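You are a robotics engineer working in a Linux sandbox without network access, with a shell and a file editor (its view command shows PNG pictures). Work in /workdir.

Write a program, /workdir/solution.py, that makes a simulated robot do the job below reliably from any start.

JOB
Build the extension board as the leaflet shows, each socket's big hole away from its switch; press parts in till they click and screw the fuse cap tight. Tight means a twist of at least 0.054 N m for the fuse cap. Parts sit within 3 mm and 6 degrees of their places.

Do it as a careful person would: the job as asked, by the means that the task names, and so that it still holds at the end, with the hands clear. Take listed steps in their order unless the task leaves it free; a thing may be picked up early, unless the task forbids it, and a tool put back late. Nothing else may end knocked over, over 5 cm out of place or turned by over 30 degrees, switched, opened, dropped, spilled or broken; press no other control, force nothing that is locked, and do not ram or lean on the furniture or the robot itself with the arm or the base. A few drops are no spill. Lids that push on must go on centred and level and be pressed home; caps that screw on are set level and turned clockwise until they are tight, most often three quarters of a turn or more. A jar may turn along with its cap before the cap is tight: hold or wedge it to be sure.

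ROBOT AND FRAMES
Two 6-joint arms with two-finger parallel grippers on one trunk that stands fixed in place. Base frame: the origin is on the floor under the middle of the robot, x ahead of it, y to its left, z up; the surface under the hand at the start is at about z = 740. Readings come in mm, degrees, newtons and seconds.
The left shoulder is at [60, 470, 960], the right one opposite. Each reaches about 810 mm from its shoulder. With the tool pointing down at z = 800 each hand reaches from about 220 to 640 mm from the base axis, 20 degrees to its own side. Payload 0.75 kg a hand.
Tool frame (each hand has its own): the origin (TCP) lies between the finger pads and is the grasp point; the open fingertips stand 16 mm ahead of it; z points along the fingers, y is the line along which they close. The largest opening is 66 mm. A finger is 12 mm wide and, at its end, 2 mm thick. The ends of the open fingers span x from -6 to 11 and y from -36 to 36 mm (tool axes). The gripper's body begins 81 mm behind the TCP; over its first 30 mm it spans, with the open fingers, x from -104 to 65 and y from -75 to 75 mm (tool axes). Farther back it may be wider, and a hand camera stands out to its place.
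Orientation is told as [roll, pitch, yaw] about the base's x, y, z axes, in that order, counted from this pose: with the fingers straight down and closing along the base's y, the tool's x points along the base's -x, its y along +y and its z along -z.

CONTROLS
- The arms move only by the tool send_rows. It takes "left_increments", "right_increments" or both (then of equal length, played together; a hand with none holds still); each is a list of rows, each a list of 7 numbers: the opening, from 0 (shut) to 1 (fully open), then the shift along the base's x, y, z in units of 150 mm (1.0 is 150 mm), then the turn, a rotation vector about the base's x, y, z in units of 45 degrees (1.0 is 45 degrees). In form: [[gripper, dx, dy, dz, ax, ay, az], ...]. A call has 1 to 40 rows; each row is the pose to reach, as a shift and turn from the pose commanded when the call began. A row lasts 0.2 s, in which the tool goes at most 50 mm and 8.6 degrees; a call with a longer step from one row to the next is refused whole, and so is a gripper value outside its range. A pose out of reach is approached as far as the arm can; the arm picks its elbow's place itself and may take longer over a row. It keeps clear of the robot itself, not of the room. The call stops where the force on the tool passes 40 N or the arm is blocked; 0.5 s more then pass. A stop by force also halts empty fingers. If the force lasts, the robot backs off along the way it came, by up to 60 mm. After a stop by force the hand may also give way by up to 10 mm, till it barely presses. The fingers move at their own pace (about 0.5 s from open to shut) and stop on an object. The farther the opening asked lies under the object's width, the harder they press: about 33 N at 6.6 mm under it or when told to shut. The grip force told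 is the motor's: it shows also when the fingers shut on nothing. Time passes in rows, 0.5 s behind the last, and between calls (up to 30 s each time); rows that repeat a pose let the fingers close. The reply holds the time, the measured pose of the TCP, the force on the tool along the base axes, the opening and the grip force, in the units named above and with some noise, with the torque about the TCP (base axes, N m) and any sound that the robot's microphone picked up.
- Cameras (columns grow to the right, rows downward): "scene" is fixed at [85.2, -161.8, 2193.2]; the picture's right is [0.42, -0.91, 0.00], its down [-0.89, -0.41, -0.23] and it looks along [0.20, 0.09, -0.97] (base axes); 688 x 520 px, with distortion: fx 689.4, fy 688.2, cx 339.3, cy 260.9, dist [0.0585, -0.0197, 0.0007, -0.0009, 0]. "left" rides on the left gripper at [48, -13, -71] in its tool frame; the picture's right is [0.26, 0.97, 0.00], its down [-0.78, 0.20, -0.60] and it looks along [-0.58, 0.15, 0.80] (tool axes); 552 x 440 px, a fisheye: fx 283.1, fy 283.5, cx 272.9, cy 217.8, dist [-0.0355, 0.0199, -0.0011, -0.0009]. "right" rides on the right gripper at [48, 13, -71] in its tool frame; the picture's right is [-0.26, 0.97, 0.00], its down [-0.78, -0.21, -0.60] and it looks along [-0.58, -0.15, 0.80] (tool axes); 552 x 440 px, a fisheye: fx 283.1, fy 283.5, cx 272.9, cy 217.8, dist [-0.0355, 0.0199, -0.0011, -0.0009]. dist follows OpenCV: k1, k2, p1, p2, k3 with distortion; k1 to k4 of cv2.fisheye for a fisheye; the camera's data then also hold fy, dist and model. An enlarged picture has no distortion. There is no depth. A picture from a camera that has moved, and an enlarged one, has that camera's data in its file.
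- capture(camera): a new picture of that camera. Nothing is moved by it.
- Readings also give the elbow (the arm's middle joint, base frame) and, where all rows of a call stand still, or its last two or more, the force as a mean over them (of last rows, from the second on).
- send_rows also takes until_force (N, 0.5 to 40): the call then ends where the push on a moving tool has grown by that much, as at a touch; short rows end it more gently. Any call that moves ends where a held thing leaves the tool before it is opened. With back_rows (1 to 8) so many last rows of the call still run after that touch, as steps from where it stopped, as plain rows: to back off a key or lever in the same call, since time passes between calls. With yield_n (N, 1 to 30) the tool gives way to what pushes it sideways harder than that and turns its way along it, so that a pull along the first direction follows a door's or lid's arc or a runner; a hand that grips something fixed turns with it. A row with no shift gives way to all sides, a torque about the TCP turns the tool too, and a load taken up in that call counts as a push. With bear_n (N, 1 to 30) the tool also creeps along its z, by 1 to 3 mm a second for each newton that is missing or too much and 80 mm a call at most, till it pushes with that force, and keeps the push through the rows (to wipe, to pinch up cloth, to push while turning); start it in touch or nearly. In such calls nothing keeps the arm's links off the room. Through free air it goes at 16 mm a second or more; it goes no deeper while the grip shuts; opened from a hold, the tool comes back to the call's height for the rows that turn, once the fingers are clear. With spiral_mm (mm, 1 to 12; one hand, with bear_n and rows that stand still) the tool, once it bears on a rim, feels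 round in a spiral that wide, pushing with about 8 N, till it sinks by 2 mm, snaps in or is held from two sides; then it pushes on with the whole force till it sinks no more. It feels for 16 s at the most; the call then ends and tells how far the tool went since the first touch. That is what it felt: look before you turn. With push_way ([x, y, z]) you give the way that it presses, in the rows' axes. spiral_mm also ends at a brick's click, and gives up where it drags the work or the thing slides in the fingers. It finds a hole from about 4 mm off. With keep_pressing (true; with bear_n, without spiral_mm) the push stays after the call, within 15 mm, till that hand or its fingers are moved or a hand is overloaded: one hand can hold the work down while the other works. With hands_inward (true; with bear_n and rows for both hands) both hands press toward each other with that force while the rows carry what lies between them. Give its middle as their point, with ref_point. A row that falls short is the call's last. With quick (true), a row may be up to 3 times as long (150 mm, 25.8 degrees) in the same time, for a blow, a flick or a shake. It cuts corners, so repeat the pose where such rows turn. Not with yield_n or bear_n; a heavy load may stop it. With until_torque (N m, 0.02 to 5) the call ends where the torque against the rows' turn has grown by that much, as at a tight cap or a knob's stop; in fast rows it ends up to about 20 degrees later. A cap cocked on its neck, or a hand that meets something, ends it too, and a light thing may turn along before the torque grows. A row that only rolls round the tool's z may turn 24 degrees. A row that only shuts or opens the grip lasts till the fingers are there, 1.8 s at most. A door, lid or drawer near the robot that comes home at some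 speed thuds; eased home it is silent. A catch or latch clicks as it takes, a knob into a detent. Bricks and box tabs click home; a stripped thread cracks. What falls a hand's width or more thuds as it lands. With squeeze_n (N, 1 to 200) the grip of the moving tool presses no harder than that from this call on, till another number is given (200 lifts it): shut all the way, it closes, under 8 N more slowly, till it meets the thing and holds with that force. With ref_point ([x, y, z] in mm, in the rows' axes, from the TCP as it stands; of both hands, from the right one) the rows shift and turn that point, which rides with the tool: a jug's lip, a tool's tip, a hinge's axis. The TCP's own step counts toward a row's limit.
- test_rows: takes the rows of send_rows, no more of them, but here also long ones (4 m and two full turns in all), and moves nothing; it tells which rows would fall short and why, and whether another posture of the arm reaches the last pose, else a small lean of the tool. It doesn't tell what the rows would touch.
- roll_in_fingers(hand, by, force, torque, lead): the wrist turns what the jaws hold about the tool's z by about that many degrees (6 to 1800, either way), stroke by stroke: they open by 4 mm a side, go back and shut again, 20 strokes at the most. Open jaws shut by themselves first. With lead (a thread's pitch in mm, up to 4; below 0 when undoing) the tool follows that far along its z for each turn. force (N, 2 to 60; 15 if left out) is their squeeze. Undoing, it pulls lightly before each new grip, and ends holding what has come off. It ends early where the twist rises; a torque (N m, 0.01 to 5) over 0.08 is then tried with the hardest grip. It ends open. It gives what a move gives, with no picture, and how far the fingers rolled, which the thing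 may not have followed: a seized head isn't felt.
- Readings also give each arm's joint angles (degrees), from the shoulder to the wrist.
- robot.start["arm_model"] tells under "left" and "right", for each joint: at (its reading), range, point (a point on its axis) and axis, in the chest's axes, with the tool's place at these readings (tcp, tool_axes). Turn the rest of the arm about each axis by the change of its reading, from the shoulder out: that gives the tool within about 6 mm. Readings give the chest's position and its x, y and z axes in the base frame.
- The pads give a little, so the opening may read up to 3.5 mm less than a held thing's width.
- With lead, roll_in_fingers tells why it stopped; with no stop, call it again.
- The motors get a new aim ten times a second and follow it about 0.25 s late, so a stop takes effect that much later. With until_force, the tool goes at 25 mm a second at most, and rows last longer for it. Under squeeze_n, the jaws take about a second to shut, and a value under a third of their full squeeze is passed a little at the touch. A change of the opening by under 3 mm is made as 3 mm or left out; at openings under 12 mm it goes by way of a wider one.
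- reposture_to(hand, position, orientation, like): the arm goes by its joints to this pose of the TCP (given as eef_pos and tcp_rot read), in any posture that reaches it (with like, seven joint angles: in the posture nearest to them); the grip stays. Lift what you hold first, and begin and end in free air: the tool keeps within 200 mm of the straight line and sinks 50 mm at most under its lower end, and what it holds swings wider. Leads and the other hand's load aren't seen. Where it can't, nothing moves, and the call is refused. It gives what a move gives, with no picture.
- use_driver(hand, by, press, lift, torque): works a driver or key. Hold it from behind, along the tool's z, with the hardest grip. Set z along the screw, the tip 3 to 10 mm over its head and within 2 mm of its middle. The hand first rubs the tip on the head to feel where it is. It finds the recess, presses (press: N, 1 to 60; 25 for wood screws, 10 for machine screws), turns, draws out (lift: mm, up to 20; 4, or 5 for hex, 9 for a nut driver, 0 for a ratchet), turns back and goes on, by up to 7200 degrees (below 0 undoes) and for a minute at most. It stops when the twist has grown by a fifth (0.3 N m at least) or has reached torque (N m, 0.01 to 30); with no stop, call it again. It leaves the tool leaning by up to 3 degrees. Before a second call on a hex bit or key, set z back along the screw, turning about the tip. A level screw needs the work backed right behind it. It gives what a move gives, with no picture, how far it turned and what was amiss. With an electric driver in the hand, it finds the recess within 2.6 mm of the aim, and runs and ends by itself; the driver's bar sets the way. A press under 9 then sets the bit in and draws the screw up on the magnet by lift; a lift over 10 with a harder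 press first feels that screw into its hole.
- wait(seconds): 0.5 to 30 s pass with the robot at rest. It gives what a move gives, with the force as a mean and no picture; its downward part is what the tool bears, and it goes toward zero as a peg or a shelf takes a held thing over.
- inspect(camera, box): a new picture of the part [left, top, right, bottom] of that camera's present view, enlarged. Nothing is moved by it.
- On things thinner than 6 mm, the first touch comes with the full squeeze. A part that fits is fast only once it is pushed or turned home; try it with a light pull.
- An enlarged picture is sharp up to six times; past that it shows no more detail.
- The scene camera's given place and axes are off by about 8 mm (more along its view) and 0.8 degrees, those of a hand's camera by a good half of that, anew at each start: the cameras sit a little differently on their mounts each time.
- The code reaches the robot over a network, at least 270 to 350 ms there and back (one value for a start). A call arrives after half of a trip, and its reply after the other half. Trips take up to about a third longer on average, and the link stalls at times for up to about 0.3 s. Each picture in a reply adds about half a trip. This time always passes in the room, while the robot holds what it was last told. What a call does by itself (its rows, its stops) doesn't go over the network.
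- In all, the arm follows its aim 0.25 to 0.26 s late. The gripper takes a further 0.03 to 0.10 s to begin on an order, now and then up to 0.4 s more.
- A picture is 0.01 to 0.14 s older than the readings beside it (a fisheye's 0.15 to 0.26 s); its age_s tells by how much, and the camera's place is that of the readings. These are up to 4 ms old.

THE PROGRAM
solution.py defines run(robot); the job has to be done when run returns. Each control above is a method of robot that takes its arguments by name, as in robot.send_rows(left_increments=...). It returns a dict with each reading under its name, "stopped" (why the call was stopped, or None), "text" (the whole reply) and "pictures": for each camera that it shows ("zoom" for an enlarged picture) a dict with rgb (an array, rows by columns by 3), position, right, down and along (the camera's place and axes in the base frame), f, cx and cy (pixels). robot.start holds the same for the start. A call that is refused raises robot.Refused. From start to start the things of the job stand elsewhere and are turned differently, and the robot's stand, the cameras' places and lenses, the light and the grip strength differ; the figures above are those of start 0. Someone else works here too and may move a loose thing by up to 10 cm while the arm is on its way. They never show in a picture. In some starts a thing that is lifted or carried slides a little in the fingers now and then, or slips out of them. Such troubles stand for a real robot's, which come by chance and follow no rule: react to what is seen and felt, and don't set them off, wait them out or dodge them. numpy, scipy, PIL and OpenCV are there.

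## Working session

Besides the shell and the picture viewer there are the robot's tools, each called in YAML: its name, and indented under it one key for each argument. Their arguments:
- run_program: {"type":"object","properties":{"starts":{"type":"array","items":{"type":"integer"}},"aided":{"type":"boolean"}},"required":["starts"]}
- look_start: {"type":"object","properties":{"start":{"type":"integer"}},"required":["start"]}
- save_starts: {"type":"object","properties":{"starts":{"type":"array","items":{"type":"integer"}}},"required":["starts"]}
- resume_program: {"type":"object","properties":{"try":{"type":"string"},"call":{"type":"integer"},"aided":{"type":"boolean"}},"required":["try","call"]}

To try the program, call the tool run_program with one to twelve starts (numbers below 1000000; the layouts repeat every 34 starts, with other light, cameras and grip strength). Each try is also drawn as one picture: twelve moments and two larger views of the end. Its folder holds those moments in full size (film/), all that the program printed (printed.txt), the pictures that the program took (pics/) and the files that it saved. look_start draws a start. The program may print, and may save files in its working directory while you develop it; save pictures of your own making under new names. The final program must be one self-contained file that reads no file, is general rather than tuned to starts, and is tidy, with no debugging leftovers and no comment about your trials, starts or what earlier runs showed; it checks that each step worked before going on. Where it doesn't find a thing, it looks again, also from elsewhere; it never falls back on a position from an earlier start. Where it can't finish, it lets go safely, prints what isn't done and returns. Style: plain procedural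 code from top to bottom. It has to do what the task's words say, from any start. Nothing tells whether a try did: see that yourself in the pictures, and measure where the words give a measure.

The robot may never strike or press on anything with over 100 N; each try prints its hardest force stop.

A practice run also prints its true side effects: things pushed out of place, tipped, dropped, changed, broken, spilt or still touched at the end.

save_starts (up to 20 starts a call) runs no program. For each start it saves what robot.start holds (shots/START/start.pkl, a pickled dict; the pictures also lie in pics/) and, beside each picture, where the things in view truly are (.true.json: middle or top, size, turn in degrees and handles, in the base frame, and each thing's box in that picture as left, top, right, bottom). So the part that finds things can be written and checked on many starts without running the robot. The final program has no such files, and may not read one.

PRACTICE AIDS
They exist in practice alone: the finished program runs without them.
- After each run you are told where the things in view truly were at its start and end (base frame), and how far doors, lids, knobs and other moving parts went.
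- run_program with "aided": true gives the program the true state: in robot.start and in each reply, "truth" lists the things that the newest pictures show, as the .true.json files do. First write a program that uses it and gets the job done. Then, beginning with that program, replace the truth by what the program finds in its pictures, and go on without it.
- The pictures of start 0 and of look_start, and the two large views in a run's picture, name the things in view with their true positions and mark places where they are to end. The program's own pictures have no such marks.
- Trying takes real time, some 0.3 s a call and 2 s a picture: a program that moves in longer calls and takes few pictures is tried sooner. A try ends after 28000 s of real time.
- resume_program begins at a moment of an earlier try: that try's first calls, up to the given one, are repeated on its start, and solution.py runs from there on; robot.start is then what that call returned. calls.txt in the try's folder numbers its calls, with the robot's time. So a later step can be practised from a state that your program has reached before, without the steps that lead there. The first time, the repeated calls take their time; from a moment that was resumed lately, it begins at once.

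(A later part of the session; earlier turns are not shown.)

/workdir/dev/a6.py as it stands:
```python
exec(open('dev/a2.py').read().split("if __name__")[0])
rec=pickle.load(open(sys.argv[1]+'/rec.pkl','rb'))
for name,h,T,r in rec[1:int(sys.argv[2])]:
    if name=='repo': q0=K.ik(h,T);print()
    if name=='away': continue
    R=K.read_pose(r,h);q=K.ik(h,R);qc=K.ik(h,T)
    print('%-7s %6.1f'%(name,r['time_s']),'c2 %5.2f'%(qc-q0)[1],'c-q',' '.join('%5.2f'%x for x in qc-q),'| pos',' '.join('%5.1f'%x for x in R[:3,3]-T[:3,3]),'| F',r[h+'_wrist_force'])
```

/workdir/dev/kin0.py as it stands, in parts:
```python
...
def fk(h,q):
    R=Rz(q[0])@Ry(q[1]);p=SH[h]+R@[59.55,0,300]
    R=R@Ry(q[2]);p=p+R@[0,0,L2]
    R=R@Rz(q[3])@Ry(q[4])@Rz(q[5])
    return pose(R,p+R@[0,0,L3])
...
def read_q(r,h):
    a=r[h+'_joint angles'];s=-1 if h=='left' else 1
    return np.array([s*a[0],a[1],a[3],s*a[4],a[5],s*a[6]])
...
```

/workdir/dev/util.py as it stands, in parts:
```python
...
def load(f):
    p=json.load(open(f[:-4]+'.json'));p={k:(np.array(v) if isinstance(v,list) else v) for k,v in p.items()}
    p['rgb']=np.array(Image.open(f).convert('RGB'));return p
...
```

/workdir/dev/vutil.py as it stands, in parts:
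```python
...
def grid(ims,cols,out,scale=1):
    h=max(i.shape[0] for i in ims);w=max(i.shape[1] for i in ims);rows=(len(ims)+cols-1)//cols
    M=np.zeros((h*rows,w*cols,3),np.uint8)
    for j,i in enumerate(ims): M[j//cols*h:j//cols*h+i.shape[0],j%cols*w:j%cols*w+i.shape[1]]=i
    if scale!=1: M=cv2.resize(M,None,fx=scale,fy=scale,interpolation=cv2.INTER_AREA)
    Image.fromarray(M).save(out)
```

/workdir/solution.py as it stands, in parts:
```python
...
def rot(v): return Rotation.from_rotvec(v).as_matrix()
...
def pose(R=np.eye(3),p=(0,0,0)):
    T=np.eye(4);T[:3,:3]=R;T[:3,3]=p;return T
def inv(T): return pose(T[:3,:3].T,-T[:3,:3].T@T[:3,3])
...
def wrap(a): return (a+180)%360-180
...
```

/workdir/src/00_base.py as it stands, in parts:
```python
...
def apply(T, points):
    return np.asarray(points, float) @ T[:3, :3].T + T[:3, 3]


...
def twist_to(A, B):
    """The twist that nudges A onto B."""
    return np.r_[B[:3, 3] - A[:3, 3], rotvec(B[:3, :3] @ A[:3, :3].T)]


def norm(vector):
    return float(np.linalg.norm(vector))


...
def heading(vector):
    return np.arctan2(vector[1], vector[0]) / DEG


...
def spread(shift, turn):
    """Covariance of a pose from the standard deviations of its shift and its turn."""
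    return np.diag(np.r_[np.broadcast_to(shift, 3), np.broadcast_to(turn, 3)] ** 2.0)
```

```bash
cd /workdir; python3 dev/a6.py runs/009_start0 118
```

```text
repo       3.5 c2  0.00 c-q  0.16 -0.14 -1.16 -0.06 -0.11 -0.02 | pos  -5.7   3.6  -6.9 | F [-5.5, 4.3, 0.4]
still      4.5 c2  0.00 c-q  0.16 -0.17 -1.12 -0.06  0.02 -0.03 | pos  -5.2   3.2  -7.0 | F [-4.8, 5.2, 0.7]
still      5.5 c2  0.00 c-q  0.14 -0.23 -1.02 -0.06 -0.02 -0.05 | pos  -4.9   3.1  -7.0 | F [-5.7, 3.8, 1.1]
still      6.5 c2  0.00 c-q  0.13 -0.27 -0.94 -0.06 -0.06 -0.05 | pos  -4.7   3.0  -7.0 | F [-4.8, 2.9, 0.9]
still      7.5 c2  0.00 c-q  0.16 -0.27 -0.92 -0.13 -0.00 -0.00 | pos  -4.5   2.8  -6.9 | F [-4.9, 3.2, 1.2]
still      8.5 c2  0.00 c-q  0.13 -0.25 -0.96 -0.05  0.08 -0.06 | pos  -4.4   2.7  -6.9 | F [-4.0, 4.3, 0.8]
still      9.4 c2  0.00 c-q  0.13 -0.27 -0.89 -0.05  0.03 -0.05 | pos  -4.3   2.6  -6.7 | F [-3.8, 3.9, -0.2]
q5        10.4 c2 -0.00 c-q  0.13 -0.29 -0.84 -0.05  0.09 -0.05 | pos  -4.0   2.3  -6.7 | F [-4.0, 2.4, 1.0]
q5        11.4 c2 -0.00 c-q  0.13 -0.31 -0.82 -0.05  0.15 -0.06 | pos  -3.7   2.1  -6.7 | F [-2.5, 3.0, 0.1]
q5        12.4 c2 -0.00 c-q  0.15 -0.28 -0.86 -0.12  0.32 -0.01 | pos  -3.4   1.8  -6.7 | F [-2.6, 2.8, 0.5]
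q5        13.4 c2 -0.00 c-q  0.11 -0.33 -0.82  0.17  0.40 -0.15 | pos  -3.5   1.1  -6.9 | F [-2.9, 2.8, 0.0]
q5        14.4 c2 -0.00 c-q  0.08 -0.44 -0.75  0.08  0.17 -0.25 | pos  -3.6   2.0  -7.5 | F [-5.8, 4.5, -0.9]
q5        15.3 c2 -0.00 c-q  0.08 -0.47 -0.70  0.08  0.23 -0.25 | pos  -3.3   1.7  -7.5 | F [-0.8, 2.4, 0.5]
q5        16.3 c2 -0.00 c-q  0.08 -0.47 -0.71  0.08  0.32 -0.25 | pos  -3.1   1.5  -7.6 | F [-0.1, -0.1, 0.2]
q5        17.3 c2 -0.00 c-q  0.10 -0.54 -0.61  0.00  0.31 -0.21 | pos  -2.8   1.3  -7.7 | F [-1.1, 1.5, 0.5]
q5        18.3 c2 -0.00 c-q  0.10 -0.54 -0.61  0.00  0.39 -0.21 | pos  -2.6   1.1  -7.7 | F [-0.8, 1.1, 0.1]
q5        19.3 c2 -0.00 c-q  0.07 -0.52 -0.68  0.08  0.57 -0.27 | pos  -2.2   0.9  -7.8 | F [1.9, -1.2, 1.6]
q5        20.3 c2 -0.00 c-q  0.08 -0.53 -0.62 -0.08  0.19  0.09 | pos  -2.7   1.9  -7.6 | F [-4.4, 3.4, 0.4]
q5        21.4 c2 -0.00 c-q  0.09 -0.58 -0.53 -0.01  0.16  0.07 | pos  -2.7   1.5  -7.6 | F [-2.3, 3.0, -0.4]
q5        22.3 c2 -0.00 c-q  0.07 -0.50 -0.64  0.14  0.26  0.01 | pos  -3.0   1.3  -7.4 | F [-3.4, 3.8, 0.5]
q5        23.3 c2 -0.00 c-q  0.03 -0.56 -0.52  0.21  0.22 -0.05 | pos  -2.7   1.2  -7.4 | F [1.0, -0.2, 0.6]
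q5        24.3 c2 -0.00 c-q  0.05 -0.54 -0.63  0.05  0.10 -0.09 | pos  -3.1   2.1  -7.7 | F [-3.7, 4.2, -1.2]

repo      25.3 c2  0.00 c-q  0.03 -0.53 -0.63  0.01 -0.33 -0.08 | pos  -4.0   3.3  -7.7 | F [-4.9, 4.3, 0.9]
q3        26.3 c2 -0.00 c-q  0.02 -0.64 -0.30  0.02 -0.14 -0.10 | pos  -2.3   1.9  -7.1 | F [0.4, -0.8, 1.6]
q3        27.3 c2  0.00 c-q  0.01 -0.64 -0.22  0.02 -0.10 -0.10 | pos  -1.9   1.6  -6.7 | F [1.6, 0.0, 0.0]
q3        28.3 c2  0.00 c-q  0.04 -0.60 -0.36 -0.05  0.33 -0.05 | pos  -1.3   0.9  -7.0 | F [2.5, -2.3, 1.5]
q3        29.2 c2 -0.00 c-q  0.02 -0.64 -0.20  0.09  0.04 -0.12 | pos  -1.7   0.9  -6.5 | F [-0.8, 1.1, 0.4]
q3        30.2 c2  0.00 c-q  0.02 -0.62 -0.14  0.09  0.09 -0.12 | pos  -1.3   0.6  -6.1 | F [2.6, -1.3, 2.1]
q3        31.2 c2  0.00 c-q  0.02 -0.61 -0.09  0.09  0.14 -0.12 | pos  -1.0   0.3  -5.7 | F [2.2, -1.5, 1.1]
q3        32.2 c2  0.00 c-q  0.01 -0.65 -0.29  0.08  0.22 -0.13 | pos  -1.5   1.0  -7.1 | F [-0.2, 0.2, 0.8]
q3        33.2 c2 -0.00 c-q  0.01 -0.67 -0.17 -0.00  0.18 -0.10 | pos  -1.0   0.8  -6.7 | F [2.0, -2.0, 1.7]
q3        34.2 c2  0.00 c-q  0.02 -0.72 -0.16  0.06 -0.02 -0.11 | pos  -1.8   1.1  -7.0 | F [-0.6, 1.0, 0.8]
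q3        35.2 c2 -0.00 c-q  0.02 -0.70 -0.10  0.06  0.01 -0.11 | pos  -1.4   0.8  -6.5 | F [-0.3, 1.1, 0.8]
q3        36.2 c2 -0.00 c-q  0.04 -0.69 -0.17  0.05  0.05 -0.10 | pos  -1.6   0.9  -6.7 | F [2.8, -1.6, 2.6]
q3        37.1 c2 -0.00 c-q -0.00 -0.70 -0.41  0.12  0.35 -0.17 | pos  -1.8   1.1  -8.0 | F [3.3, -1.7, 1.2]
q3        38.1 c2 -0.00 c-q  0.05 -0.67 -0.41 -0.11  0.24 -0.04 | pos  -1.8   1.6  -7.8 | F [-1.1, 2.1, 0.7]
q3        39.1 c2  0.00 c-q  0.06 -0.66 -0.32 -0.11  0.26 -0.03 | pos  -1.4   1.2  -7.3 | F [1.6, -1.4, 1.3]
q3        40.1 c2 -0.00 c-q  0.02 -0.71 -0.41 -0.05  0.31 -0.10 | pos  -1.7   1.5  -8.1 | F [3.0, -2.0, 1.3]

repo      41.1 c2  0.00 c-q  0.04 -0.72 -1.15 -0.00  0.24 -0.17 | pos  -4.8   4.0 -11.9 | F [-3.3, 3.4, -0.6]
z1        42.1 c2  0.13 c-q  0.02 -0.57 -0.88  0.01  0.11 -0.19 | pos  -3.9   3.3  -9.3 | F [-1.6, 1.2, 0.4]
z1        43.1 c2  0.27 c-q  0.04 -0.43 -0.71  0.02  0.07 -0.18 | pos  -3.3   2.5  -7.2 | F [-1.6, 2.2, 1.2]
z1        44.1 c2  0.41 c-q  0.01 -0.25 -0.62  0.04  0.09 -0.20 | pos  -2.6   2.1  -5.2 | F [-2.0, 1.6, 1.0]
z1        45.1 c2  0.55 c-q  0.01 -0.26 -0.42  0.04  0.04 -0.21 | pos  -2.0   1.5  -4.3 | F [-1.2, 1.2, 2.9]
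z1        46.0 c2  0.69 c-q  0.06 -0.24 -0.19 -0.02  0.00 -0.14 | pos  -1.3   0.6  -3.0 | F [0.8, -0.8, 2.0]
z1        47.0 c2  0.83 c-q  0.06 -0.20 -0.06 -0.02 -0.17 -0.14 | pos  -1.2   0.5  -2.0 | F [1.0, -1.0, 2.2]
z1        48.0 c2  0.98 c-q  0.04 -0.22 -0.15 -0.02 -0.06 -0.15 | pos  -1.2   0.7  -2.6 | F [1.9, -1.3, 2.0]
z1        49.0 c2  1.12 c-q  0.01 -0.24 -0.06  0.06 -0.05 -0.21 | pos  -0.9   0.4  -2.4 | F [-0.3, 0.0, 2.4]
z1        50.0 c2  1.27 c-q  0.01 -0.28 -0.05  0.06 -0.02 -0.22 | pos  -0.8   0.4  -2.7 | F [0.5, -0.5, 2.2]
z1        51.0 c2  1.42 c-q  0.02 -0.36  0.08 -0.02 -0.14 -0.17 | pos  -0.6   0.4  -2.8 | F [1.3, -0.6, 3.2]
z1        52.0 c2  1.57 c-q  0.04 -0.31 -0.06 -0.02 -0.05 -0.15 | pos  -1.0   0.5  -3.0 | F [1.1, -1.6, 2.3]
z1        53.0 c2  1.73 c-q  0.04 -0.32 -0.02 -0.02 -0.08 -0.16 | pos  -0.9   0.5  -2.9 | F [1.1, -0.9, 2.3]
z1        54.0 c2  1.88 c-q  0.03 -0.35 -0.01 -0.02 -0.07 -0.17 | pos  -0.8   0.5  -3.1 | F [1.5, -1.2, 1.6]
z1        54.9 c2  2.04 c-q  0.03 -0.27 -0.13  0.06  0.04 -0.19 | pos  -1.1   0.4  -3.0 | F [1.7, -1.0, 3.5]
z1        55.9 c2  2.20 c-q  0.01 -0.28 -0.06  0.06 -0.01 -0.21 | pos  -0.9   0.4  -2.8 | F [1.0, -1.8, 2.2]

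repo      57.0 c2  0.00 c-q  0.00 -2.08 -1.07  0.02  0.45 -0.14 | pos  -5.5   4.9 -23.3 | F [1.9, -0.8, -3.6]
z5        58.8 c2  0.13 c-q  0.03 -1.97 -0.58 -0.05 -0.06 -0.09 | pos  -4.8   4.3 -20.0 | F [2.9, -2.9, -2.5]
z5        60.6 c2  0.27 c-q  0.04 -1.72 -0.53 -0.03 -0.09 -0.07 | pos  -4.5   3.8 -17.5 | F [0.7, -1.4, -1.5]
z5        62.4 c2  0.41 c-q  0.01 -1.56 -0.38 -0.02  0.03 -0.20 | pos  -3.3   3.0 -15.5 | F [4.4, -4.4, -1.6]
z5        64.2 c2  0.55 c-q  0.00 -1.39 -0.22 -0.00 -0.02 -0.21 | pos  -2.6   2.4 -13.2 | F [3.6, -3.3, 0.5]
z5        65.9 c2  0.69 c-q  0.01 -1.19 -0.17  0.00 -0.13 -0.20 | pos  -2.5   2.2 -11.2 | F [2.3, -2.2, 0.4]
z5        67.7 c2  0.83 c-q  0.04 -1.09 -0.19 -0.06  0.00 -0.14 | pos  -2.2   1.8 -10.4 | F [4.5, -4.3, 0.4]
z5        69.5 c2  0.98 c-q  0.04 -0.91 -0.12 -0.05 -0.09 -0.15 | pos  -2.0   1.6  -8.6 | F [3.4, -3.7, 1.4]
z5        71.3 c2  1.12 c-q  0.04 -0.80 -0.19 -0.05 -0.00 -0.15 | pos  -1.9   1.5  -7.9 | F [3.5, -3.6, 0.4]
z5        73.1 c2  1.27 c-q  0.01 -0.65 -0.13  0.04 -0.00 -0.21 | pos  -1.5   1.1  -6.3 | F [2.5, -1.4, 0.8]
z5        74.8 c2  1.42 c-q  0.06 -0.53 -0.04 -0.03 -0.14 -0.13 | pos  -1.5   0.8  -4.8 | F [1.5, -1.0, 1.6]
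z5        76.6 c2  1.57 c-q  0.05 -0.45  0.07 -0.03 -0.19 -0.15 | pos  -1.0   0.5  -3.6 | F [0.1, -0.6, 2.9]
z5        78.4 c2  1.73 c-q  0.02 -0.27 -0.21  0.05 -0.01 -0.20 | pos  -1.5   0.9  -3.4 | F [1.1, -1.2, 2.4]
z5        80.2 c2  1.88 c-q  0.02 -0.29 -0.34 -0.03  0.07 -0.17 | pos  -1.7   1.4  -4.2 | F [-0.8, 0.5, 1.7]
z5        82.0 c2  2.04 c-q  0.02 -0.19 -0.22 -0.02 -0.02 -0.17 | pos  -1.3   1.0  -2.7 | F [1.3, -0.4, 2.3]
z5        83.8 c2  2.20 c-q  0.04 -0.28 -0.22 -0.02  0.07 -0.15 | pos  -1.3   0.8  -3.5 | F [1.9, -1.4, 1.7]

repo      84.8 c2  0.00 c-q  0.01 -2.09 -1.11  0.02  0.51 -0.13 | pos  -5.6   4.9 -23.6 | F [0.1, -0.2, -2.8]
z6        86.8 c2  0.41 c-q  0.02 -1.56 -0.57 -0.03 -0.06 -0.19 | pos  -4.3   3.9 -16.4 | F [1.3, -2.5, -1.5]
z6        88.8 c2  0.83 c-q  0.05 -1.18 -0.05 -0.07 -0.19 -0.13 | pos  -2.3   1.8 -10.5 | F [3.3, -2.6, 0.3]
z6        90.8 c2  1.27 c-q  0.03 -0.76 -0.14 -0.04  0.05 -0.16 | pos  -1.5   1.2  -7.3 | F [1.8, -2.1, 1.3]
z6        92.8 c2  1.73 c-q  0.02 -0.29 -0.21 -0.02  0.07 -0.18 | pos  -1.1   0.9  -3.5 | F [0.8, -0.5, 1.7]
z6        94.8 c2  2.20 c-q  0.03 -0.31 -0.10 -0.01  0.13 -0.16 | pos  -0.7   0.3  -3.2 | F [1.4, -2.1, 1.9]
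z6        96.8 c2  2.69 c-q  0.03 -0.26 -0.12 -0.03 -0.18 -0.16 | pos  -1.5   1.1  -2.9 | F [0.1, -0.4, 2.4]
z6        98.8 c2  3.19 c-q  0.05 -0.21 -0.14 -0.01  0.07 -0.15 | pos  -1.0   0.4  -2.5 | F [1.2, -1.0, 2.2]
z6       100.7 c2  3.71 c-q  0.03 -0.27 -0.09 -0.02 -0.06 -0.17 | pos  -1.1   0.8  -2.8 | F [0.3, -0.9, 2.5]
rep      106.1 c2  3.02 c-q  0.05 -0.32  0.18 -0.02 -0.28 -0.25 | pos  -0.7   0.2  -2.0 | F [0.8, -0.7, 2.1]
rep      111.2 c2  3.02 c-q -0.11 -0.43 -0.06 -0.03 -0.08 -0.30 | pos  -0.4   1.8  -4.0 | F [-0.2, 0.3, 1.2]
rep      116.2 c2  3.02 c-q  0.08 -0.18 -0.10 -0.02 -0.15 -0.01 | pos  -1.5   0.5  -2.0 | F [1.7, -0.7, 2.1]
rep      121.3 c2  3.02 c-q -0.02 -0.20 -0.19 -0.02 -0.04 -0.32 | pos  -1.0   1.3  -2.6 | F [-0.1, -0.8, 1.7]
rep      126.5 c2  3.02 c-q  0.07 -0.34  0.10 -0.02 -0.32  0.18 | pos  -1.3   0.5  -2.5 | F [1.2, -0.8, 2.4]
rep      131.4 c2  3.02 c-q  0.03 -0.30 -0.00 -0.03 -0.27 -0.15 | pos  -1.3   0.9  -2.6 | F [0.3, -0.3, 1.7]
```

```bash
cd /workdir; cat > dev/a7.py <<'EOF'
exec(open('dev/a2.py').read().split("if __name__")[0])
ims=[]
for n in range(34):
    s=pickle.load(open(f'shots/{n}/start.pkl','rb'));c=s['pictures']['scene']
    t=json.load(open(glob.glob(f'shots/{n}/pics/*scene*.true.json')[0]))['things']
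    e=[norm(K.fk(h,K.read_q(s,h))[:3,3]-s[h+'_eef_pos']) for h in HANDS]
    print(n,np.round(c['position']),round(c['f']),'fk',np.round(e,1),'shell',t[0]['centre'],t[0]['yaw'],np.round(s['left_eef_pos']),np.round(s['right_eef_pos']))
    if n in(4,11,17,25,1,9): ims.append(c['rgb'])
print(c.keys(),s.keys())
grid(ims,3,'v/a.png',.85)
EOF
python3 dev/a7.py
```

```text
0 [  85. -162. 2193.] 689 fk [0.5 0.2] shell [438.0, 24.0, 757.0] -91.0 [384. 164. 987.] [ 314. -160. 1080.]
1 [ 188.   -5. 1867.] 451 fk [0.4 0.8] shell [385.0, 230.0, 757.0] -90.0 [ 378.  378. 1004.] [352.  17. 951.]
2 [  63.  214. 1878.] 552 fk [0.4 0.5] shell [435.0, 130.0, 757.0] -90.0 [ 305.  178. 1080.] [ 319. -150. 1021.]
3 [ 214.  139. 1931.] 523 fk [0.3 0.3] shell [485.0, 180.0, 757.0] -90.0 [ 356.  218. 1021.] [ 338. -102. 1003.]
4 [ -210. -1096.  2174.] 689 fk [0.3 0.4] shell [431.0, 94.0, 757.0] -88.0 [ 284.   50. 1068.] [ 354. -222. 1062.]
5 [ 205.  104. 1912.] 585 fk [0.3 0.4] shell [485.0, 180.0, 757.0] -90.0 [479. 351. 999.] [ 337. -101.  976.]
6 [ 181.   -0. 1871.] 581 fk [0.5 0.6] shell [484.0, 135.0, 757.0] -93.0 [ 387.  259. 1046.] [343. -80. 987.]
7 [  50.   86. 1842.] 584 fk [0.5 0.5] shell [435.0, 30.0, 757.0] -90.0 [ 277.   81. 1081.] [ 356. -218. 1044.]
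8 [ 146.  251. 1810.] 671 fk [0.4 0.7] shell [449.0, 159.0, 757.0] 87.0 [424. 265. 985.] [ 327. -130. 1031.]
9 [ 190. -117. 1901.] 470 fk [0.4 0.5] shell [414.0, 37.0, 757.0] 78.0 [351.  24. 954.] [ 438. -392. 1078.]
10 [  33.   32. 1853.] 517 fk [0.3 0.3] shell [494.0, 226.0, 757.0] -88.0 [ 442.  358. 1056.] [ 284.  -49. 1051.]
11 [ 122.  349. 1885.] 478 fk [0.6 0.3] shell [444.0, 120.0, 757.0] -89.0 [ 348.   51. 1000.] [ 401. -295. 1000.]
12 [-218.  -93. 2188.] 689 fk [0.2 0.4] shell [396.0, 15.0, 757.0] -88.0 [ 333.  115. 1022.] [ 364. -205. 1045.]
13 [ 124. -232. 1865.] 539 fk [0.3 0.3] shell [445.0, 57.0, 757.0] -91.0 [ 316.  157. 1066.] [ 272.  -95. 1059.]
14 [  60.  -53. 1851.] 451 fk [0.4 0.3] shell [446.0, 128.0, 757.0] -89.0 [ 365.  202. 1019.] [ 347.  -62. 1007.]
15 [ -65.    9. 2209.] 689 fk [0.3 0.6] shell [441.0, 254.0, 757.0] -88.0 [ 442.  371. 1025.] [ 350.  -37. 1013.]
16 [  19.  -65. 2196.] 689 fk [0.4 0.6] shell [487.0, 171.0, 757.0] -90.0 [ 446.  279. 1006.] [ 334. -114. 1029.]
17 [ 126. -621. 1377.] 611 fk [0.4 0.4] shell [503.0, 178.0, 757.0] -90.0 [ 312.  166. 1077.] [ 280.  -68. 1050.]
18 [  73.  318. 2219.] 689 fk [0.3 0.2] shell [435.0, 130.0, 757.0] -90.0 [ 325.  137. 1032.] [ 386. -156.  954.]
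19 [-140. -225. 2149.] 689 fk [0.2 0.5] shell [438.0, 19.0, 757.0] -91.0 [346.  68. 983.] [ 360. -212. 1064.]
20 [  -1.   33. 2173.] 689 fk [0.3 0.6] shell [444.0, 45.0, 757.0] -95.0 [ 333.  119. 1029.] [ 307. -175. 1060.]
21 [ 185.  293. 1881.] 568 fk [0.5 0.5] shell [444.0, 163.0, 757.0] -88.0 [443. 314. 979.] [ 347.  -61. 1023.]
22 [ -28.  105. 2192.] 689 fk [0.6 0.5] shell [439.0, 207.0, 757.0] -90.0 [ 368.  197. 1034.] [ 321. -145. 1020.]
23 [   2.   67. 1872.] 539 fk [0.4 0.4] shell [420.0, 108.0, 757.0] -92.0 [ 315.  160. 1061.] [ 337. -103. 1043.]
24 [ 195.  100. 1903.] 556 fk [0.7 0.3] shell [461.0, 238.0, 757.0] 88.0 [ 405.  256. 1003.] [ 347.  -62. 1021.]
25 [ 128. -584. 1540.] 530 fk [0.5 0.5] shell [435.0, 180.0, 757.0] -90.0 [429. 399. 985.] [286. -27. 954.]
26 [ 101.  223. 1879.] 529 fk [0.3 0.5] shell [438.0, 185.0, 757.0] -88.0 [398. 304. 983.] [ 350.  -44. 1025.]
27 [ -52.  207. 1921.] 681 fk [0.3 0.4] shell [439.0, 92.0, 757.0] -87.0 [412. 211. 998.] [ 320. -148. 1014.]
28 [ 121.   77. 1941.] 634 fk [0.3 0.3] shell [444.0, 40.0, 757.0] 90.0 [ 278.   76. 1056.] [ 358. -214. 1051.]
29 [  95. -160. 2210.] 689 fk [0.7 0.3] shell [490.0, 97.0, 757.0] -91.0 [ 339.   97. 1022.] [ 314. -163. 1084.]
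30 [ 246.  112. 1841.] 509 fk [0.9 0.3] shell [439.0, 66.0, 757.0] -89.0 [ 323.  143. 1034.] [ 329. -127. 1013.]
31 [  46.  168. 1882.] 668 fk [0.3 0.6] shell [435.0, 180.0, 757.0] -90.0 [ 396.  244. 1045.] [ 339.  -93. 1000.]
32 [ -30.  -76. 1878.] 650 fk [0.4 0.6] shell [435.0, 30.0, 757.0] -90.0 [351.  29. 998.] [ 346. -234. 1006.]
33 [  20.  155. 2149.] 689 fk [0.6 0.4] shell [451.0, 16.0, 757.0] -90.0 [ 325.  138. 1000.] [ 325. -138. 1007.]
dict_keys(['position', 'right', 'down', 'along', 'f', 'cx', 'cy', 'fy', 'dist', 'model', 'age_s', 'rgb']) dict_keys(['stopped', 'text', 'time_s', 'left_eef_pos', 'left_tcp_rot', 'left_wrist_force', 'left_moment', 'left_opening', 'left_gripper_force', 'left_joint angles', 'left_elbow', 'right_eef_pos', 'right_tcp_rot', 'right_wrist_force', 'right_moment', 'right_opening', 'right_gripper_force', 'right_joint angles', 'right_elbow', 'chest position', 'chest axes', 'pictures', 'arm_model'])
```

View /workdir/v/a.png

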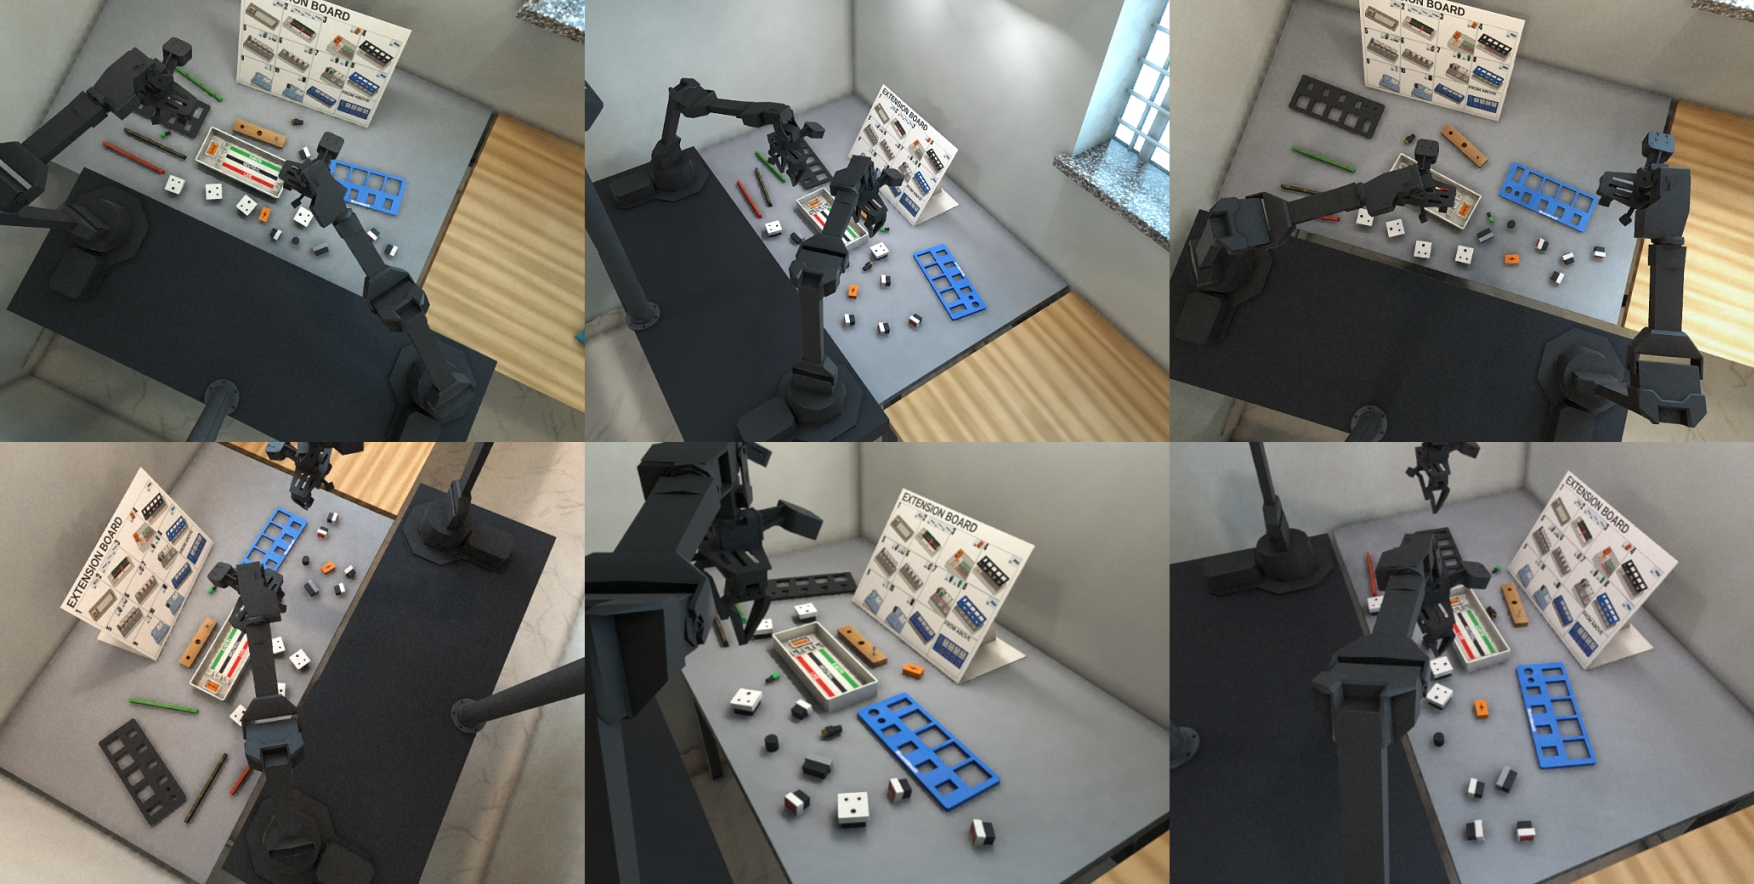

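```bash
cd /workdir; cat > src/30_arms.py <<'EOF'
# ---------------------------------------------------------------- the arms
# Joint angles are those that the motors read. An arm's calibration turns them into true poses.

SHOULDERS = {"left": np.array([60.0, 470.0, 960.0]), "right": np.array([60.0, -470.0, 960.0])}
UPPER_ARM = np.array([59.55, 0.0, 300.0])
FOREARM, WRIST = 300.0, 199.8
DOWN = np.diag([-1.0, 1.0, -1.0])
LOWEST = np.array([-165.0, -95.0, 22.0, -130.0, 16.0, -166.0])
HIGHEST = np.array([165.0, 66.0, 165.0, 130.0, 119.0, 166.0])
FULL_OPENING = 66.0


def forward(hand, q):
    R = rz(q[0]) @ ry(q[1])
    p = SHOULDERS[hand] + R @ UPPER_ARM
    R = R @ ry(q[2])
    p = p + R[:, 2] * FOREARM
    R = R @ rz(q[3]) @ ry(q[4]) @ rz(q[5])
    return pose(R, p + R[:, 2] * WRIST)


def backward(hand, T):
    """The joint angles for a pose, with the elbow up; None if it is too far."""
    wrist = T[:3, 3] - T[:3, 2] * WRIST - SHOULDERS[hand]
    upper, crank = np.hypot(UPPER_ARM[0], UPPER_ARM[2]), np.arctan2(UPPER_ARM[0], UPPER_ARM[2])
    cosine = (wrist @ wrist - upper ** 2 - FOREARM ** 2) / (2 * upper * FOREARM)
    if abs(cosine) > 1:
        return None
    bend = np.arccos(cosine)
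    lean = (np.arctan2(np.hypot(wrist[0], wrist[1]), wrist[2]) - crank
            - np.arctan2(FOREARM * np.sin(bend), upper + FOREARM * cosine))
    q = [heading(wrist), lean / DEG, (bend + crank) / DEG]
    M = (rz(q[0]) @ ry(q[1] + q[2])).T @ T[:3, :3]
    return np.array(q + [heading(M[:, 2]), np.arccos(np.clip(M[2, 2], -1, 1)) / DEG,
                         heading((-M[2, 0], M[2, 1]))])


def mounting(hand, errors):
    """Where the arm's foot truly is, against where the readings take it to be."""
    R = rot((*errors[9:11], 0))
    return pose(R, SHOULDERS[hand] - R @ SHOULDERS[hand] + errors[6:9])


def true_pose(arm, q):
    return arm["mounting"] @ forward(arm["hand"], q + arm["errors"][:6])


def tool_pose(arm):
    return true_pose(arm, arm["joints"])


def joints_for(arm, T, slack=0.0):
    """The joint angles that truly put the tool at T; None if they are not well within range."""
    q = backward(arm["hand"], inv(arm["mounting"]) @ T)
    if q is None:
        return None
    q -= arm["errors"][:6]
    q[5] = wrap(q[5])
    return q if (q > LOWEST - slack).all() and (q < HIGHEST + slack).all() else None


def given_pose(picture):
    axes = np.array([picture["right"], picture["down"], picture["along"]]).T
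    return pose(Rotation.from_matrix(axes).as_matrix(), picture["position"])


def read_pose(reply, hand):
    roll, pitch, yaw = reply[hand + "_tcp_rot"]
    return pose(rz(yaw) @ ry(pitch) @ rx(roll) @ DOWN, reply[hand + "_eef_pos"])


def take_readings(world, reply):
    for hand, arm in world["arms"].items():
        q = backward(hand, read_pose(reply, hand))
        arm["joints"] = arm.get("joints") if q is None else q
        arm["opening"] = reply[hand + "_opening"]
        arm["force"] = np.array(reply[hand + "_wrist_force"])
    return reply


def new_arm(start, hand):
    lens = start["pictures"][hand]
    return {"hand": hand, "errors": np.zeros(17), "mounting": np.eye(4), "doubt": spread(12, 3),
            "lens": lens, "camera": inv(read_pose(start, hand)) @ given_pose(lens),
            "aim": None, "grip": FULL_OPENING, "bias": np.zeros(6), "held": None}


def reposture(world, arm, q):
    """Goes to joint angles through free air. Afterwards the commanded pose is known again."""
    T = forward(arm["hand"], q)
    sign = -1 if arm["hand"] == "left" else 1
    reply = world["robot"].reposture_to(
        hand=arm["hand"], position=T[:3, 3].tolist(),
        orientation=Rotation.from_matrix(T[:3, :3] @ DOWN).as_euler("xyz", degrees=True).tolist(),
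        like=[float(angle) for angle in (sign * q[0], q[1], 0, q[2], sign * q[3], q[4], sign * q[5])])
    arm["aim"] = q
    return take_readings(world, reply)


def play(world, arm, aims, **options):
    """Sends the motors through these aims, one to a row or more where the step is long."""
    hand = arm["hand"]
    path = [arm["aim"]]
    for q in aims:
        last, count = path[-1], 1
        while True:
            steps = [last + (q - last) * k / count for k in range(count + 1)]
            poses = [forward(hand, step) for step in steps]
            twists = [twist_to(A, B) for A, B in zip(poses, poses[1:])]
            longest = max(max(norm(twist[:3]) / 46, norm(twist[3:]) / 8.2) for twist in twists)
            if longest <= 1:
                break
            count = max(count + 1, int(count * longest))
        path += steps[1:]
    for first in range(0, len(path) - 1, 40):
        chunk = path[first:first + 41]
        origin = forward(hand, chunk[0])
        rows = [[arm["grip"] / FULL_OPENING, *(twist_to(origin, forward(hand, q)) / np.repeat((150, 45), 3)).tolist()]
                for q in chunk[1:]]
        reply = take_readings(world, world["robot"].send_rows(**{hand + "_increments": rows}, **options))
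        arm["aim"] = chunk[-1]
        if reply["stopped"] or "out of reach" in reply["text"]:
            arm["lost"] = True
            break
    return reply


EOF
cat > src/40_looking.py <<'EOF'
# ---------------------------------------------------------------- pictures

def make_picture(rgb, f, centre, T):
    return {"rgb": rgb, "f": f, "centre": np.asarray(centre, float), "pose": T,
            "smooth": cv2.GaussianBlur(rgb.astype(np.float32), (0, 0), 1.0)}


def enlarge(world, camera, lens, points):
    """An enlarged picture that holds these points (camera frame), as far as the camera sees them."""
    points = points[points[:, 2] > NEAR]
    if not len(points):
        return None
    slopes = points[:, :2] / points[:, 2:]
    radius = np.linalg.norm(slopes, axis=1, keepdims=True) + 1e-9
    if camera == "scene":
        slopes = slopes * (1 + lens["dist"][0] * np.minimum(radius, 1) ** 2)
    else:
        slopes = slopes * np.arctan(radius) / radius
    pixels = slopes * lens["f"] + (lens["cx"], lens["cy"])
    size = np.array(lens["rgb"].shape[1::-1])
    low, high = np.maximum(pixels.min(0), 0).astype(int), np.minimum(pixels.max(0), size).astype(int)
    if (high - low < 12).any():
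        return None
    zoom = world["robot"].inspect(camera=camera, box=[*low.tolist(), *high.tolist()])["pictures"]["zoom"]
    return make_picture(zoom["rgb"], zoom["f"], (zoom["cx"] - 0.5, zoom["cy"] - 0.5), given_pose(zoom))


def scene_picture(world, points):
    lens = world["robot"].start["pictures"]["scene"]
    picture = enlarge(world, "scene", lens, apply(inv(world["levelling"] @ given_pose(lens)), points))
    if picture:
        picture["pose"] = world["levelling"] @ picture["pose"]
    return picture


def box_corners(low, high):
    return np.array([(x, y, z) for x in (low[0], high[0]) for y in (low[1], high[1]) for z in (low[2], high[2])])


def top_view(pictures, low, high, scale):
    """Joins pictures that were taken from one place into a view straight down on the table."""
    eye = pictures[0]["pose"][:3, 3]
    size = np.ceil((np.array(high) - low) / scale).astype(int)
    total, weight = np.zeros((*size, 3), np.float32), np.zeros(size, np.float32)
    view = {"f": (eye[2] - TABLE) / scale, "centre": (np.array(high) - eye[:2])[::-1] / scale,
            "pose": pose(np.array([[0, -1, 0], [-1, 0, 0], [0, 0, -1.0]]), eye)}

    def lens_matrix(picture):
        (cx, cy), f = picture["centre"], picture["f"]
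        return np.array([[f, 0, cx], [0, f, cy], [0, 0, 1]]) @ picture["pose"][:3, :3].T

    for picture in pictures:
        H = lens_matrix(view) @ np.linalg.inv(lens_matrix(picture))
        inner = np.pad(np.ones(np.array(picture["rgb"].shape[:2]) - 4, np.uint8), 2)
        share = cv2.warpPerspective(cv2.distanceTransform(inner, cv2.DIST_L1, 3) ** 2, H, size[::-1].tolist())
        total += cv2.warpPerspective(picture["rgb"], H, size[::-1].tolist()) * share[..., None]
        weight += share
    view = make_picture((total / (weight[..., None] + 1e-6)).astype(np.uint8), view["f"], view["centre"], view["pose"])
    view["covered"] = weight > 0.5
    return view


WORK_LOW, WORK_HIGH = (150, -580), (810, 800)


def scene_tiles(world):
    xs, ys = np.linspace(WORK_LOW[0], WORK_HIGH[0], 3), np.linspace(WORK_LOW[1], WORK_HIGH[1], 5)
    tiles = [scene_picture(world, box_corners((x0 - 10, y0 - 10, TABLE), (x1 + 10, y1 + 10, TABLE)))
             for x0, x1 in zip(xs, xs[1:]) for y0, y1 in zip(ys, ys[1:])]
    return [tile for tile in tiles if tile]


EOF
cat > dev/e7.py <<'EOF'
import pickle
def run(robot):
    world={'robot':robot,'arms':{h:new_arm(robot.start,h) for h in HANDS},'levelling':np.eye(4)}
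    take_readings(world,robot.start)
    for h,s in (('left',1),('right',-1)):
        r=reposture(world,world['arms'][h],backward(h,pose(rz(-s*97)@DOWN,(30,s*235,1010))));print(r['stopped'],r['time_s'],r[h+'_eef_pos'])
    tiles=scene_tiles(world)
    pickle.dump([{k:v for k,v in t.items() if k!='smooth'} for t in tiles],open('tiles.pkl','wb'))
    rec=[];rng=np.random.default_rng(int(abs(robot.start['left_eef_pos'][0]*10)))
    for h,s in (('left',1),('right',-1)):
        arm=world['arms'][h]
        reposture(world,arm,backward(h,pose(DOWN,(330,s*470,1010))))
        n=0
        while n<3:
            b=-s*rng.uniform(-10,60);r=rng.uniform(220,700)
            T=pose(rz(b+rng.uniform(-90,90))@ry(rng.uniform(-45,0))@rz(rng.uniform(-120,120))@DOWN,(60+r*np.cos(b*DEG),s*470+r*np.sin(b*DEG),900))
            q=joints_for(arm,T)
            if q is None or T[0,3]>560 or T[0,3]<280: continue
            n+=1
            d=rng.choice([-1,1],6)
            for sg in (1,-1):
                play(world,arm,[q-sg*d*k for k in (3.5,3.5,3.5,2.8,2.1,1.5,1,.6,.3,0)])
                rec.append((h,q,sg*d,arm['joints'].copy(),arm['force']))
        reposture(world,arm,backward(h,pose(DOWN,(330,s*560,1010))))
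    pickle.dump(rec,open('rec.pkl','wb'))
EOF
cat src/[0-9]*.py dev/e7.py > solution.py
```

```text
(no output)
```

run_program:
  starts: [0,17]

```text
start 0: the program ran to its end; ended at 67 s after 26 calls; force stops 0; side effects: none; picture: runs/010_start0/film.png
truly, at the start (base frame, mm): board shell middle [438.0, 24.0, 757.0], turned -91.0 degrees; earth rail middle [377.0, 322.0, 748.0], turned -67.0 degrees; neutral rail middle [305.0, 364.0, 748.0], turned 87.0 degrees; live rail middle [247.0, 272.0, 748.0], turned 89.0 degrees; surge guard middle [242.0, -253.0, 748.0], turned 26.0 degrees; grid frame middle [564.0, 444.0, 746.0], turned -69.0 degrees; socket module middle [594.0, 174.0, 754.0], turned 115.0 degrees; switch module middle [458.0, -195.0, 751.0], turned 3.0 degrees; socket module middle [311.0, 103.0, 754.0], turned -75.0 degrees; switch module middle [285.0, -402.0, 751.0], turned 12.0 degrees; socket module middle [333.0, 35.0, 754.0], turned 176.0 degrees; switch module middle [342.0, -306.0, 751.0], turned 134.0 degrees; socket module middle [325.0, -158.0, 754.0], turned 103.0 degrees; switch module middle [387.0, -382.0, 751.0], turned -23.0 degrees; charging module middle [303.0, -91.0, 751.0], turned -168.0 degrees; pilot lamp middle [556.0, 267.0, 747.0], turned 33.0 degrees
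truly, at the end (base frame, mm): board shell middle [438.0, 24.0, 757.0], turned -91.0 degrees; earth rail middle [377.0, 322.0, 748.0], turned -67.0 degrees; neutral rail middle [305.0, 364.0, 748.0], turned 87.0 degrees; live rail middle [247.0, 272.0, 748.0], turned 89.0 degrees; surge guard middle [242.0, -253.0, 748.0], turned 26.0 degrees; grid frame middle [564.0, 444.0, 746.0], turned -69.0 degrees; socket module middle [594.0, 174.0, 754.0], turned 115.0 degrees; switch module middle [458.0, -195.0, 751.0], turned 3.0 degrees; socket module middle [311.0, 103.0, 754.0], turned -75.0 degrees; switch module middle [285.0, -402.0, 751.0], turned 12.0 degrees; socket module middle [333.0, 35.0, 754.0], turned 176.0 degrees; switch module middle [342.0, -306.0, 751.0], turned 134.0 degrees; socket module middle [325.0, -158.0, 754.0], turned 103.0 degrees; switch module middle [387.0, -382.0, 751.0], turned -23.0 degrees; charging module middle [303.0, -91.0, 751.0], turned -168.0 degrees; pilot lamp middle [556.0, 267.0, 747.0], turned 33.0 degrees
None 1.9 [31.2, 234.5, 1006.6]
None 3.9 [30.3, -234.5, 1006.9]

start 17: the program ran to its end; ended at 74 s after 26 calls; force stops 0; side effects: none; picture: runs/010_start17/film.png
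truly, at the start (base frame, mm): board shell middle [503.0, 178.0, 757.0], turned -90.0 degrees; earth rail middle [441.0, 541.0, 748.0], turned -97.0 degrees; neutral rail middle [372.0, 463.0, 748.0], turned -98.0 degrees; live rail middle [286.0, 486.0, 748.0], turned -96.0 degrees; cartridge fuse middle [614.0, 150.0, 760.0], turned -89.0 degrees; surge guard middle [657.0, 66.0, 748.0], turned 29.0 degrees; grid frame middle [632.0, 537.0, 746.0], turned -18.0 degrees; socket module middle [565.0, 389.0, 754.0], turned 172.0 degrees; switch module middle [514.0, -314.0, 751.0], turned -28.0 degrees; socket module middle [448.0, 372.0, 754.0], turned 73.0 degrees; switch module middle [404.0, 68.0, 751.0], turned -160.0 degrees; socket module middle [325.0, 137.0, 754.0], turned -44.0 degrees; switch module middle [457.0, -186.0, 751.0], turned -12.0 degrees; socket module middle [372.0, -187.0, 754.0], turned 153.0 degrees; switch module middle [310.0, -126.0, 751.0], turned 16.0 degrees; charging module middle [367.0, -75.0, 751.0], turned -143.0 degrees
truly, at the end (base frame, mm): board shell middle [503.0, 178.0, 757.0], turned -90.0 degrees; earth rail middle [441.0, 541.0, 748.0], turned -97.0 degrees; neutral rail middle [372.0, 463.0, 748.0], turned -98.0 degrees; live rail middle [286.0, 486.0, 748.0], turned -96.0 degrees; cartridge fuse middle [614.0, 150.0, 760.0], turned -89.0 degrees; surge guard middle [657.0, 66.0, 748.0], turned 29.0 degrees; grid frame middle [632.0, 537.0, 746.0], turned -18.0 degrees; socket module middle [565.0, 389.0, 754.0], turned 172.0 degrees; switch module middle [514.0, -314.0, 751.0], turned -28.0 degrees; socket module middle [448.0, 372.0, 754.0], turned 73.0 degrees; switch module middle [404.0, 68.0, 751.0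], turned -160.0 degrees; socket module middle [325.0, 137.0, 754.0], turned -44.0 degrees; switch module middle [457.0, -186.0, 751.0], turned -12.0 degrees; socket module middle [372.0, -187.0, 754.0], turned 153.0 degrees; switch module middle [310.0, -126.0, 751.0], turned 16.0 degrees; charging module middle [367.0, -75.0, 751.0], turned -143.0 degrees
None 1.8 [30.8, 234.7, 1006.9]
None 4.0 [31.0, -235.0, 1006.2]
```

```bash
cd /workdir; cat > dev/t2.py <<'EOF'
exec(open('dev/vutil.py').read())
ims=[]
for d in sys.argv[1:]:
    tiles=pickle.load(open(d+'/tiles.pkl','rb'));print([(t['rgb'].shape,round(t['f'])) for t in tiles])
    v=top_view(tiles,WORK_LOW,WORK_HIGH,1);ims.append(v['rgb'])
grid(ims,1,'v/a.png',.8)
EOF
python3 dev/t2.py runs/010_start0 runs/010_start17
```

```text
[((516, 688, 3), 1554), ((516, 688, 3), 1625), ((516, 688, 3), 1702), ((516, 688, 3), 1762), ((516, 688, 3), 1703), ((516, 688, 3), 1782), ((516, 688, 3), 1853), ((516, 688, 3), 2252)]
[((516, 688, 3), 807), ((516, 688, 3), 1212), ((516, 688, 3), 1607), ((516, 688, 3), 1994), ((516, 688, 3), 1506), ((516, 688, 3), 1328), ((516, 688, 3), 1721), ((516, 688, 3), 2105)]
```

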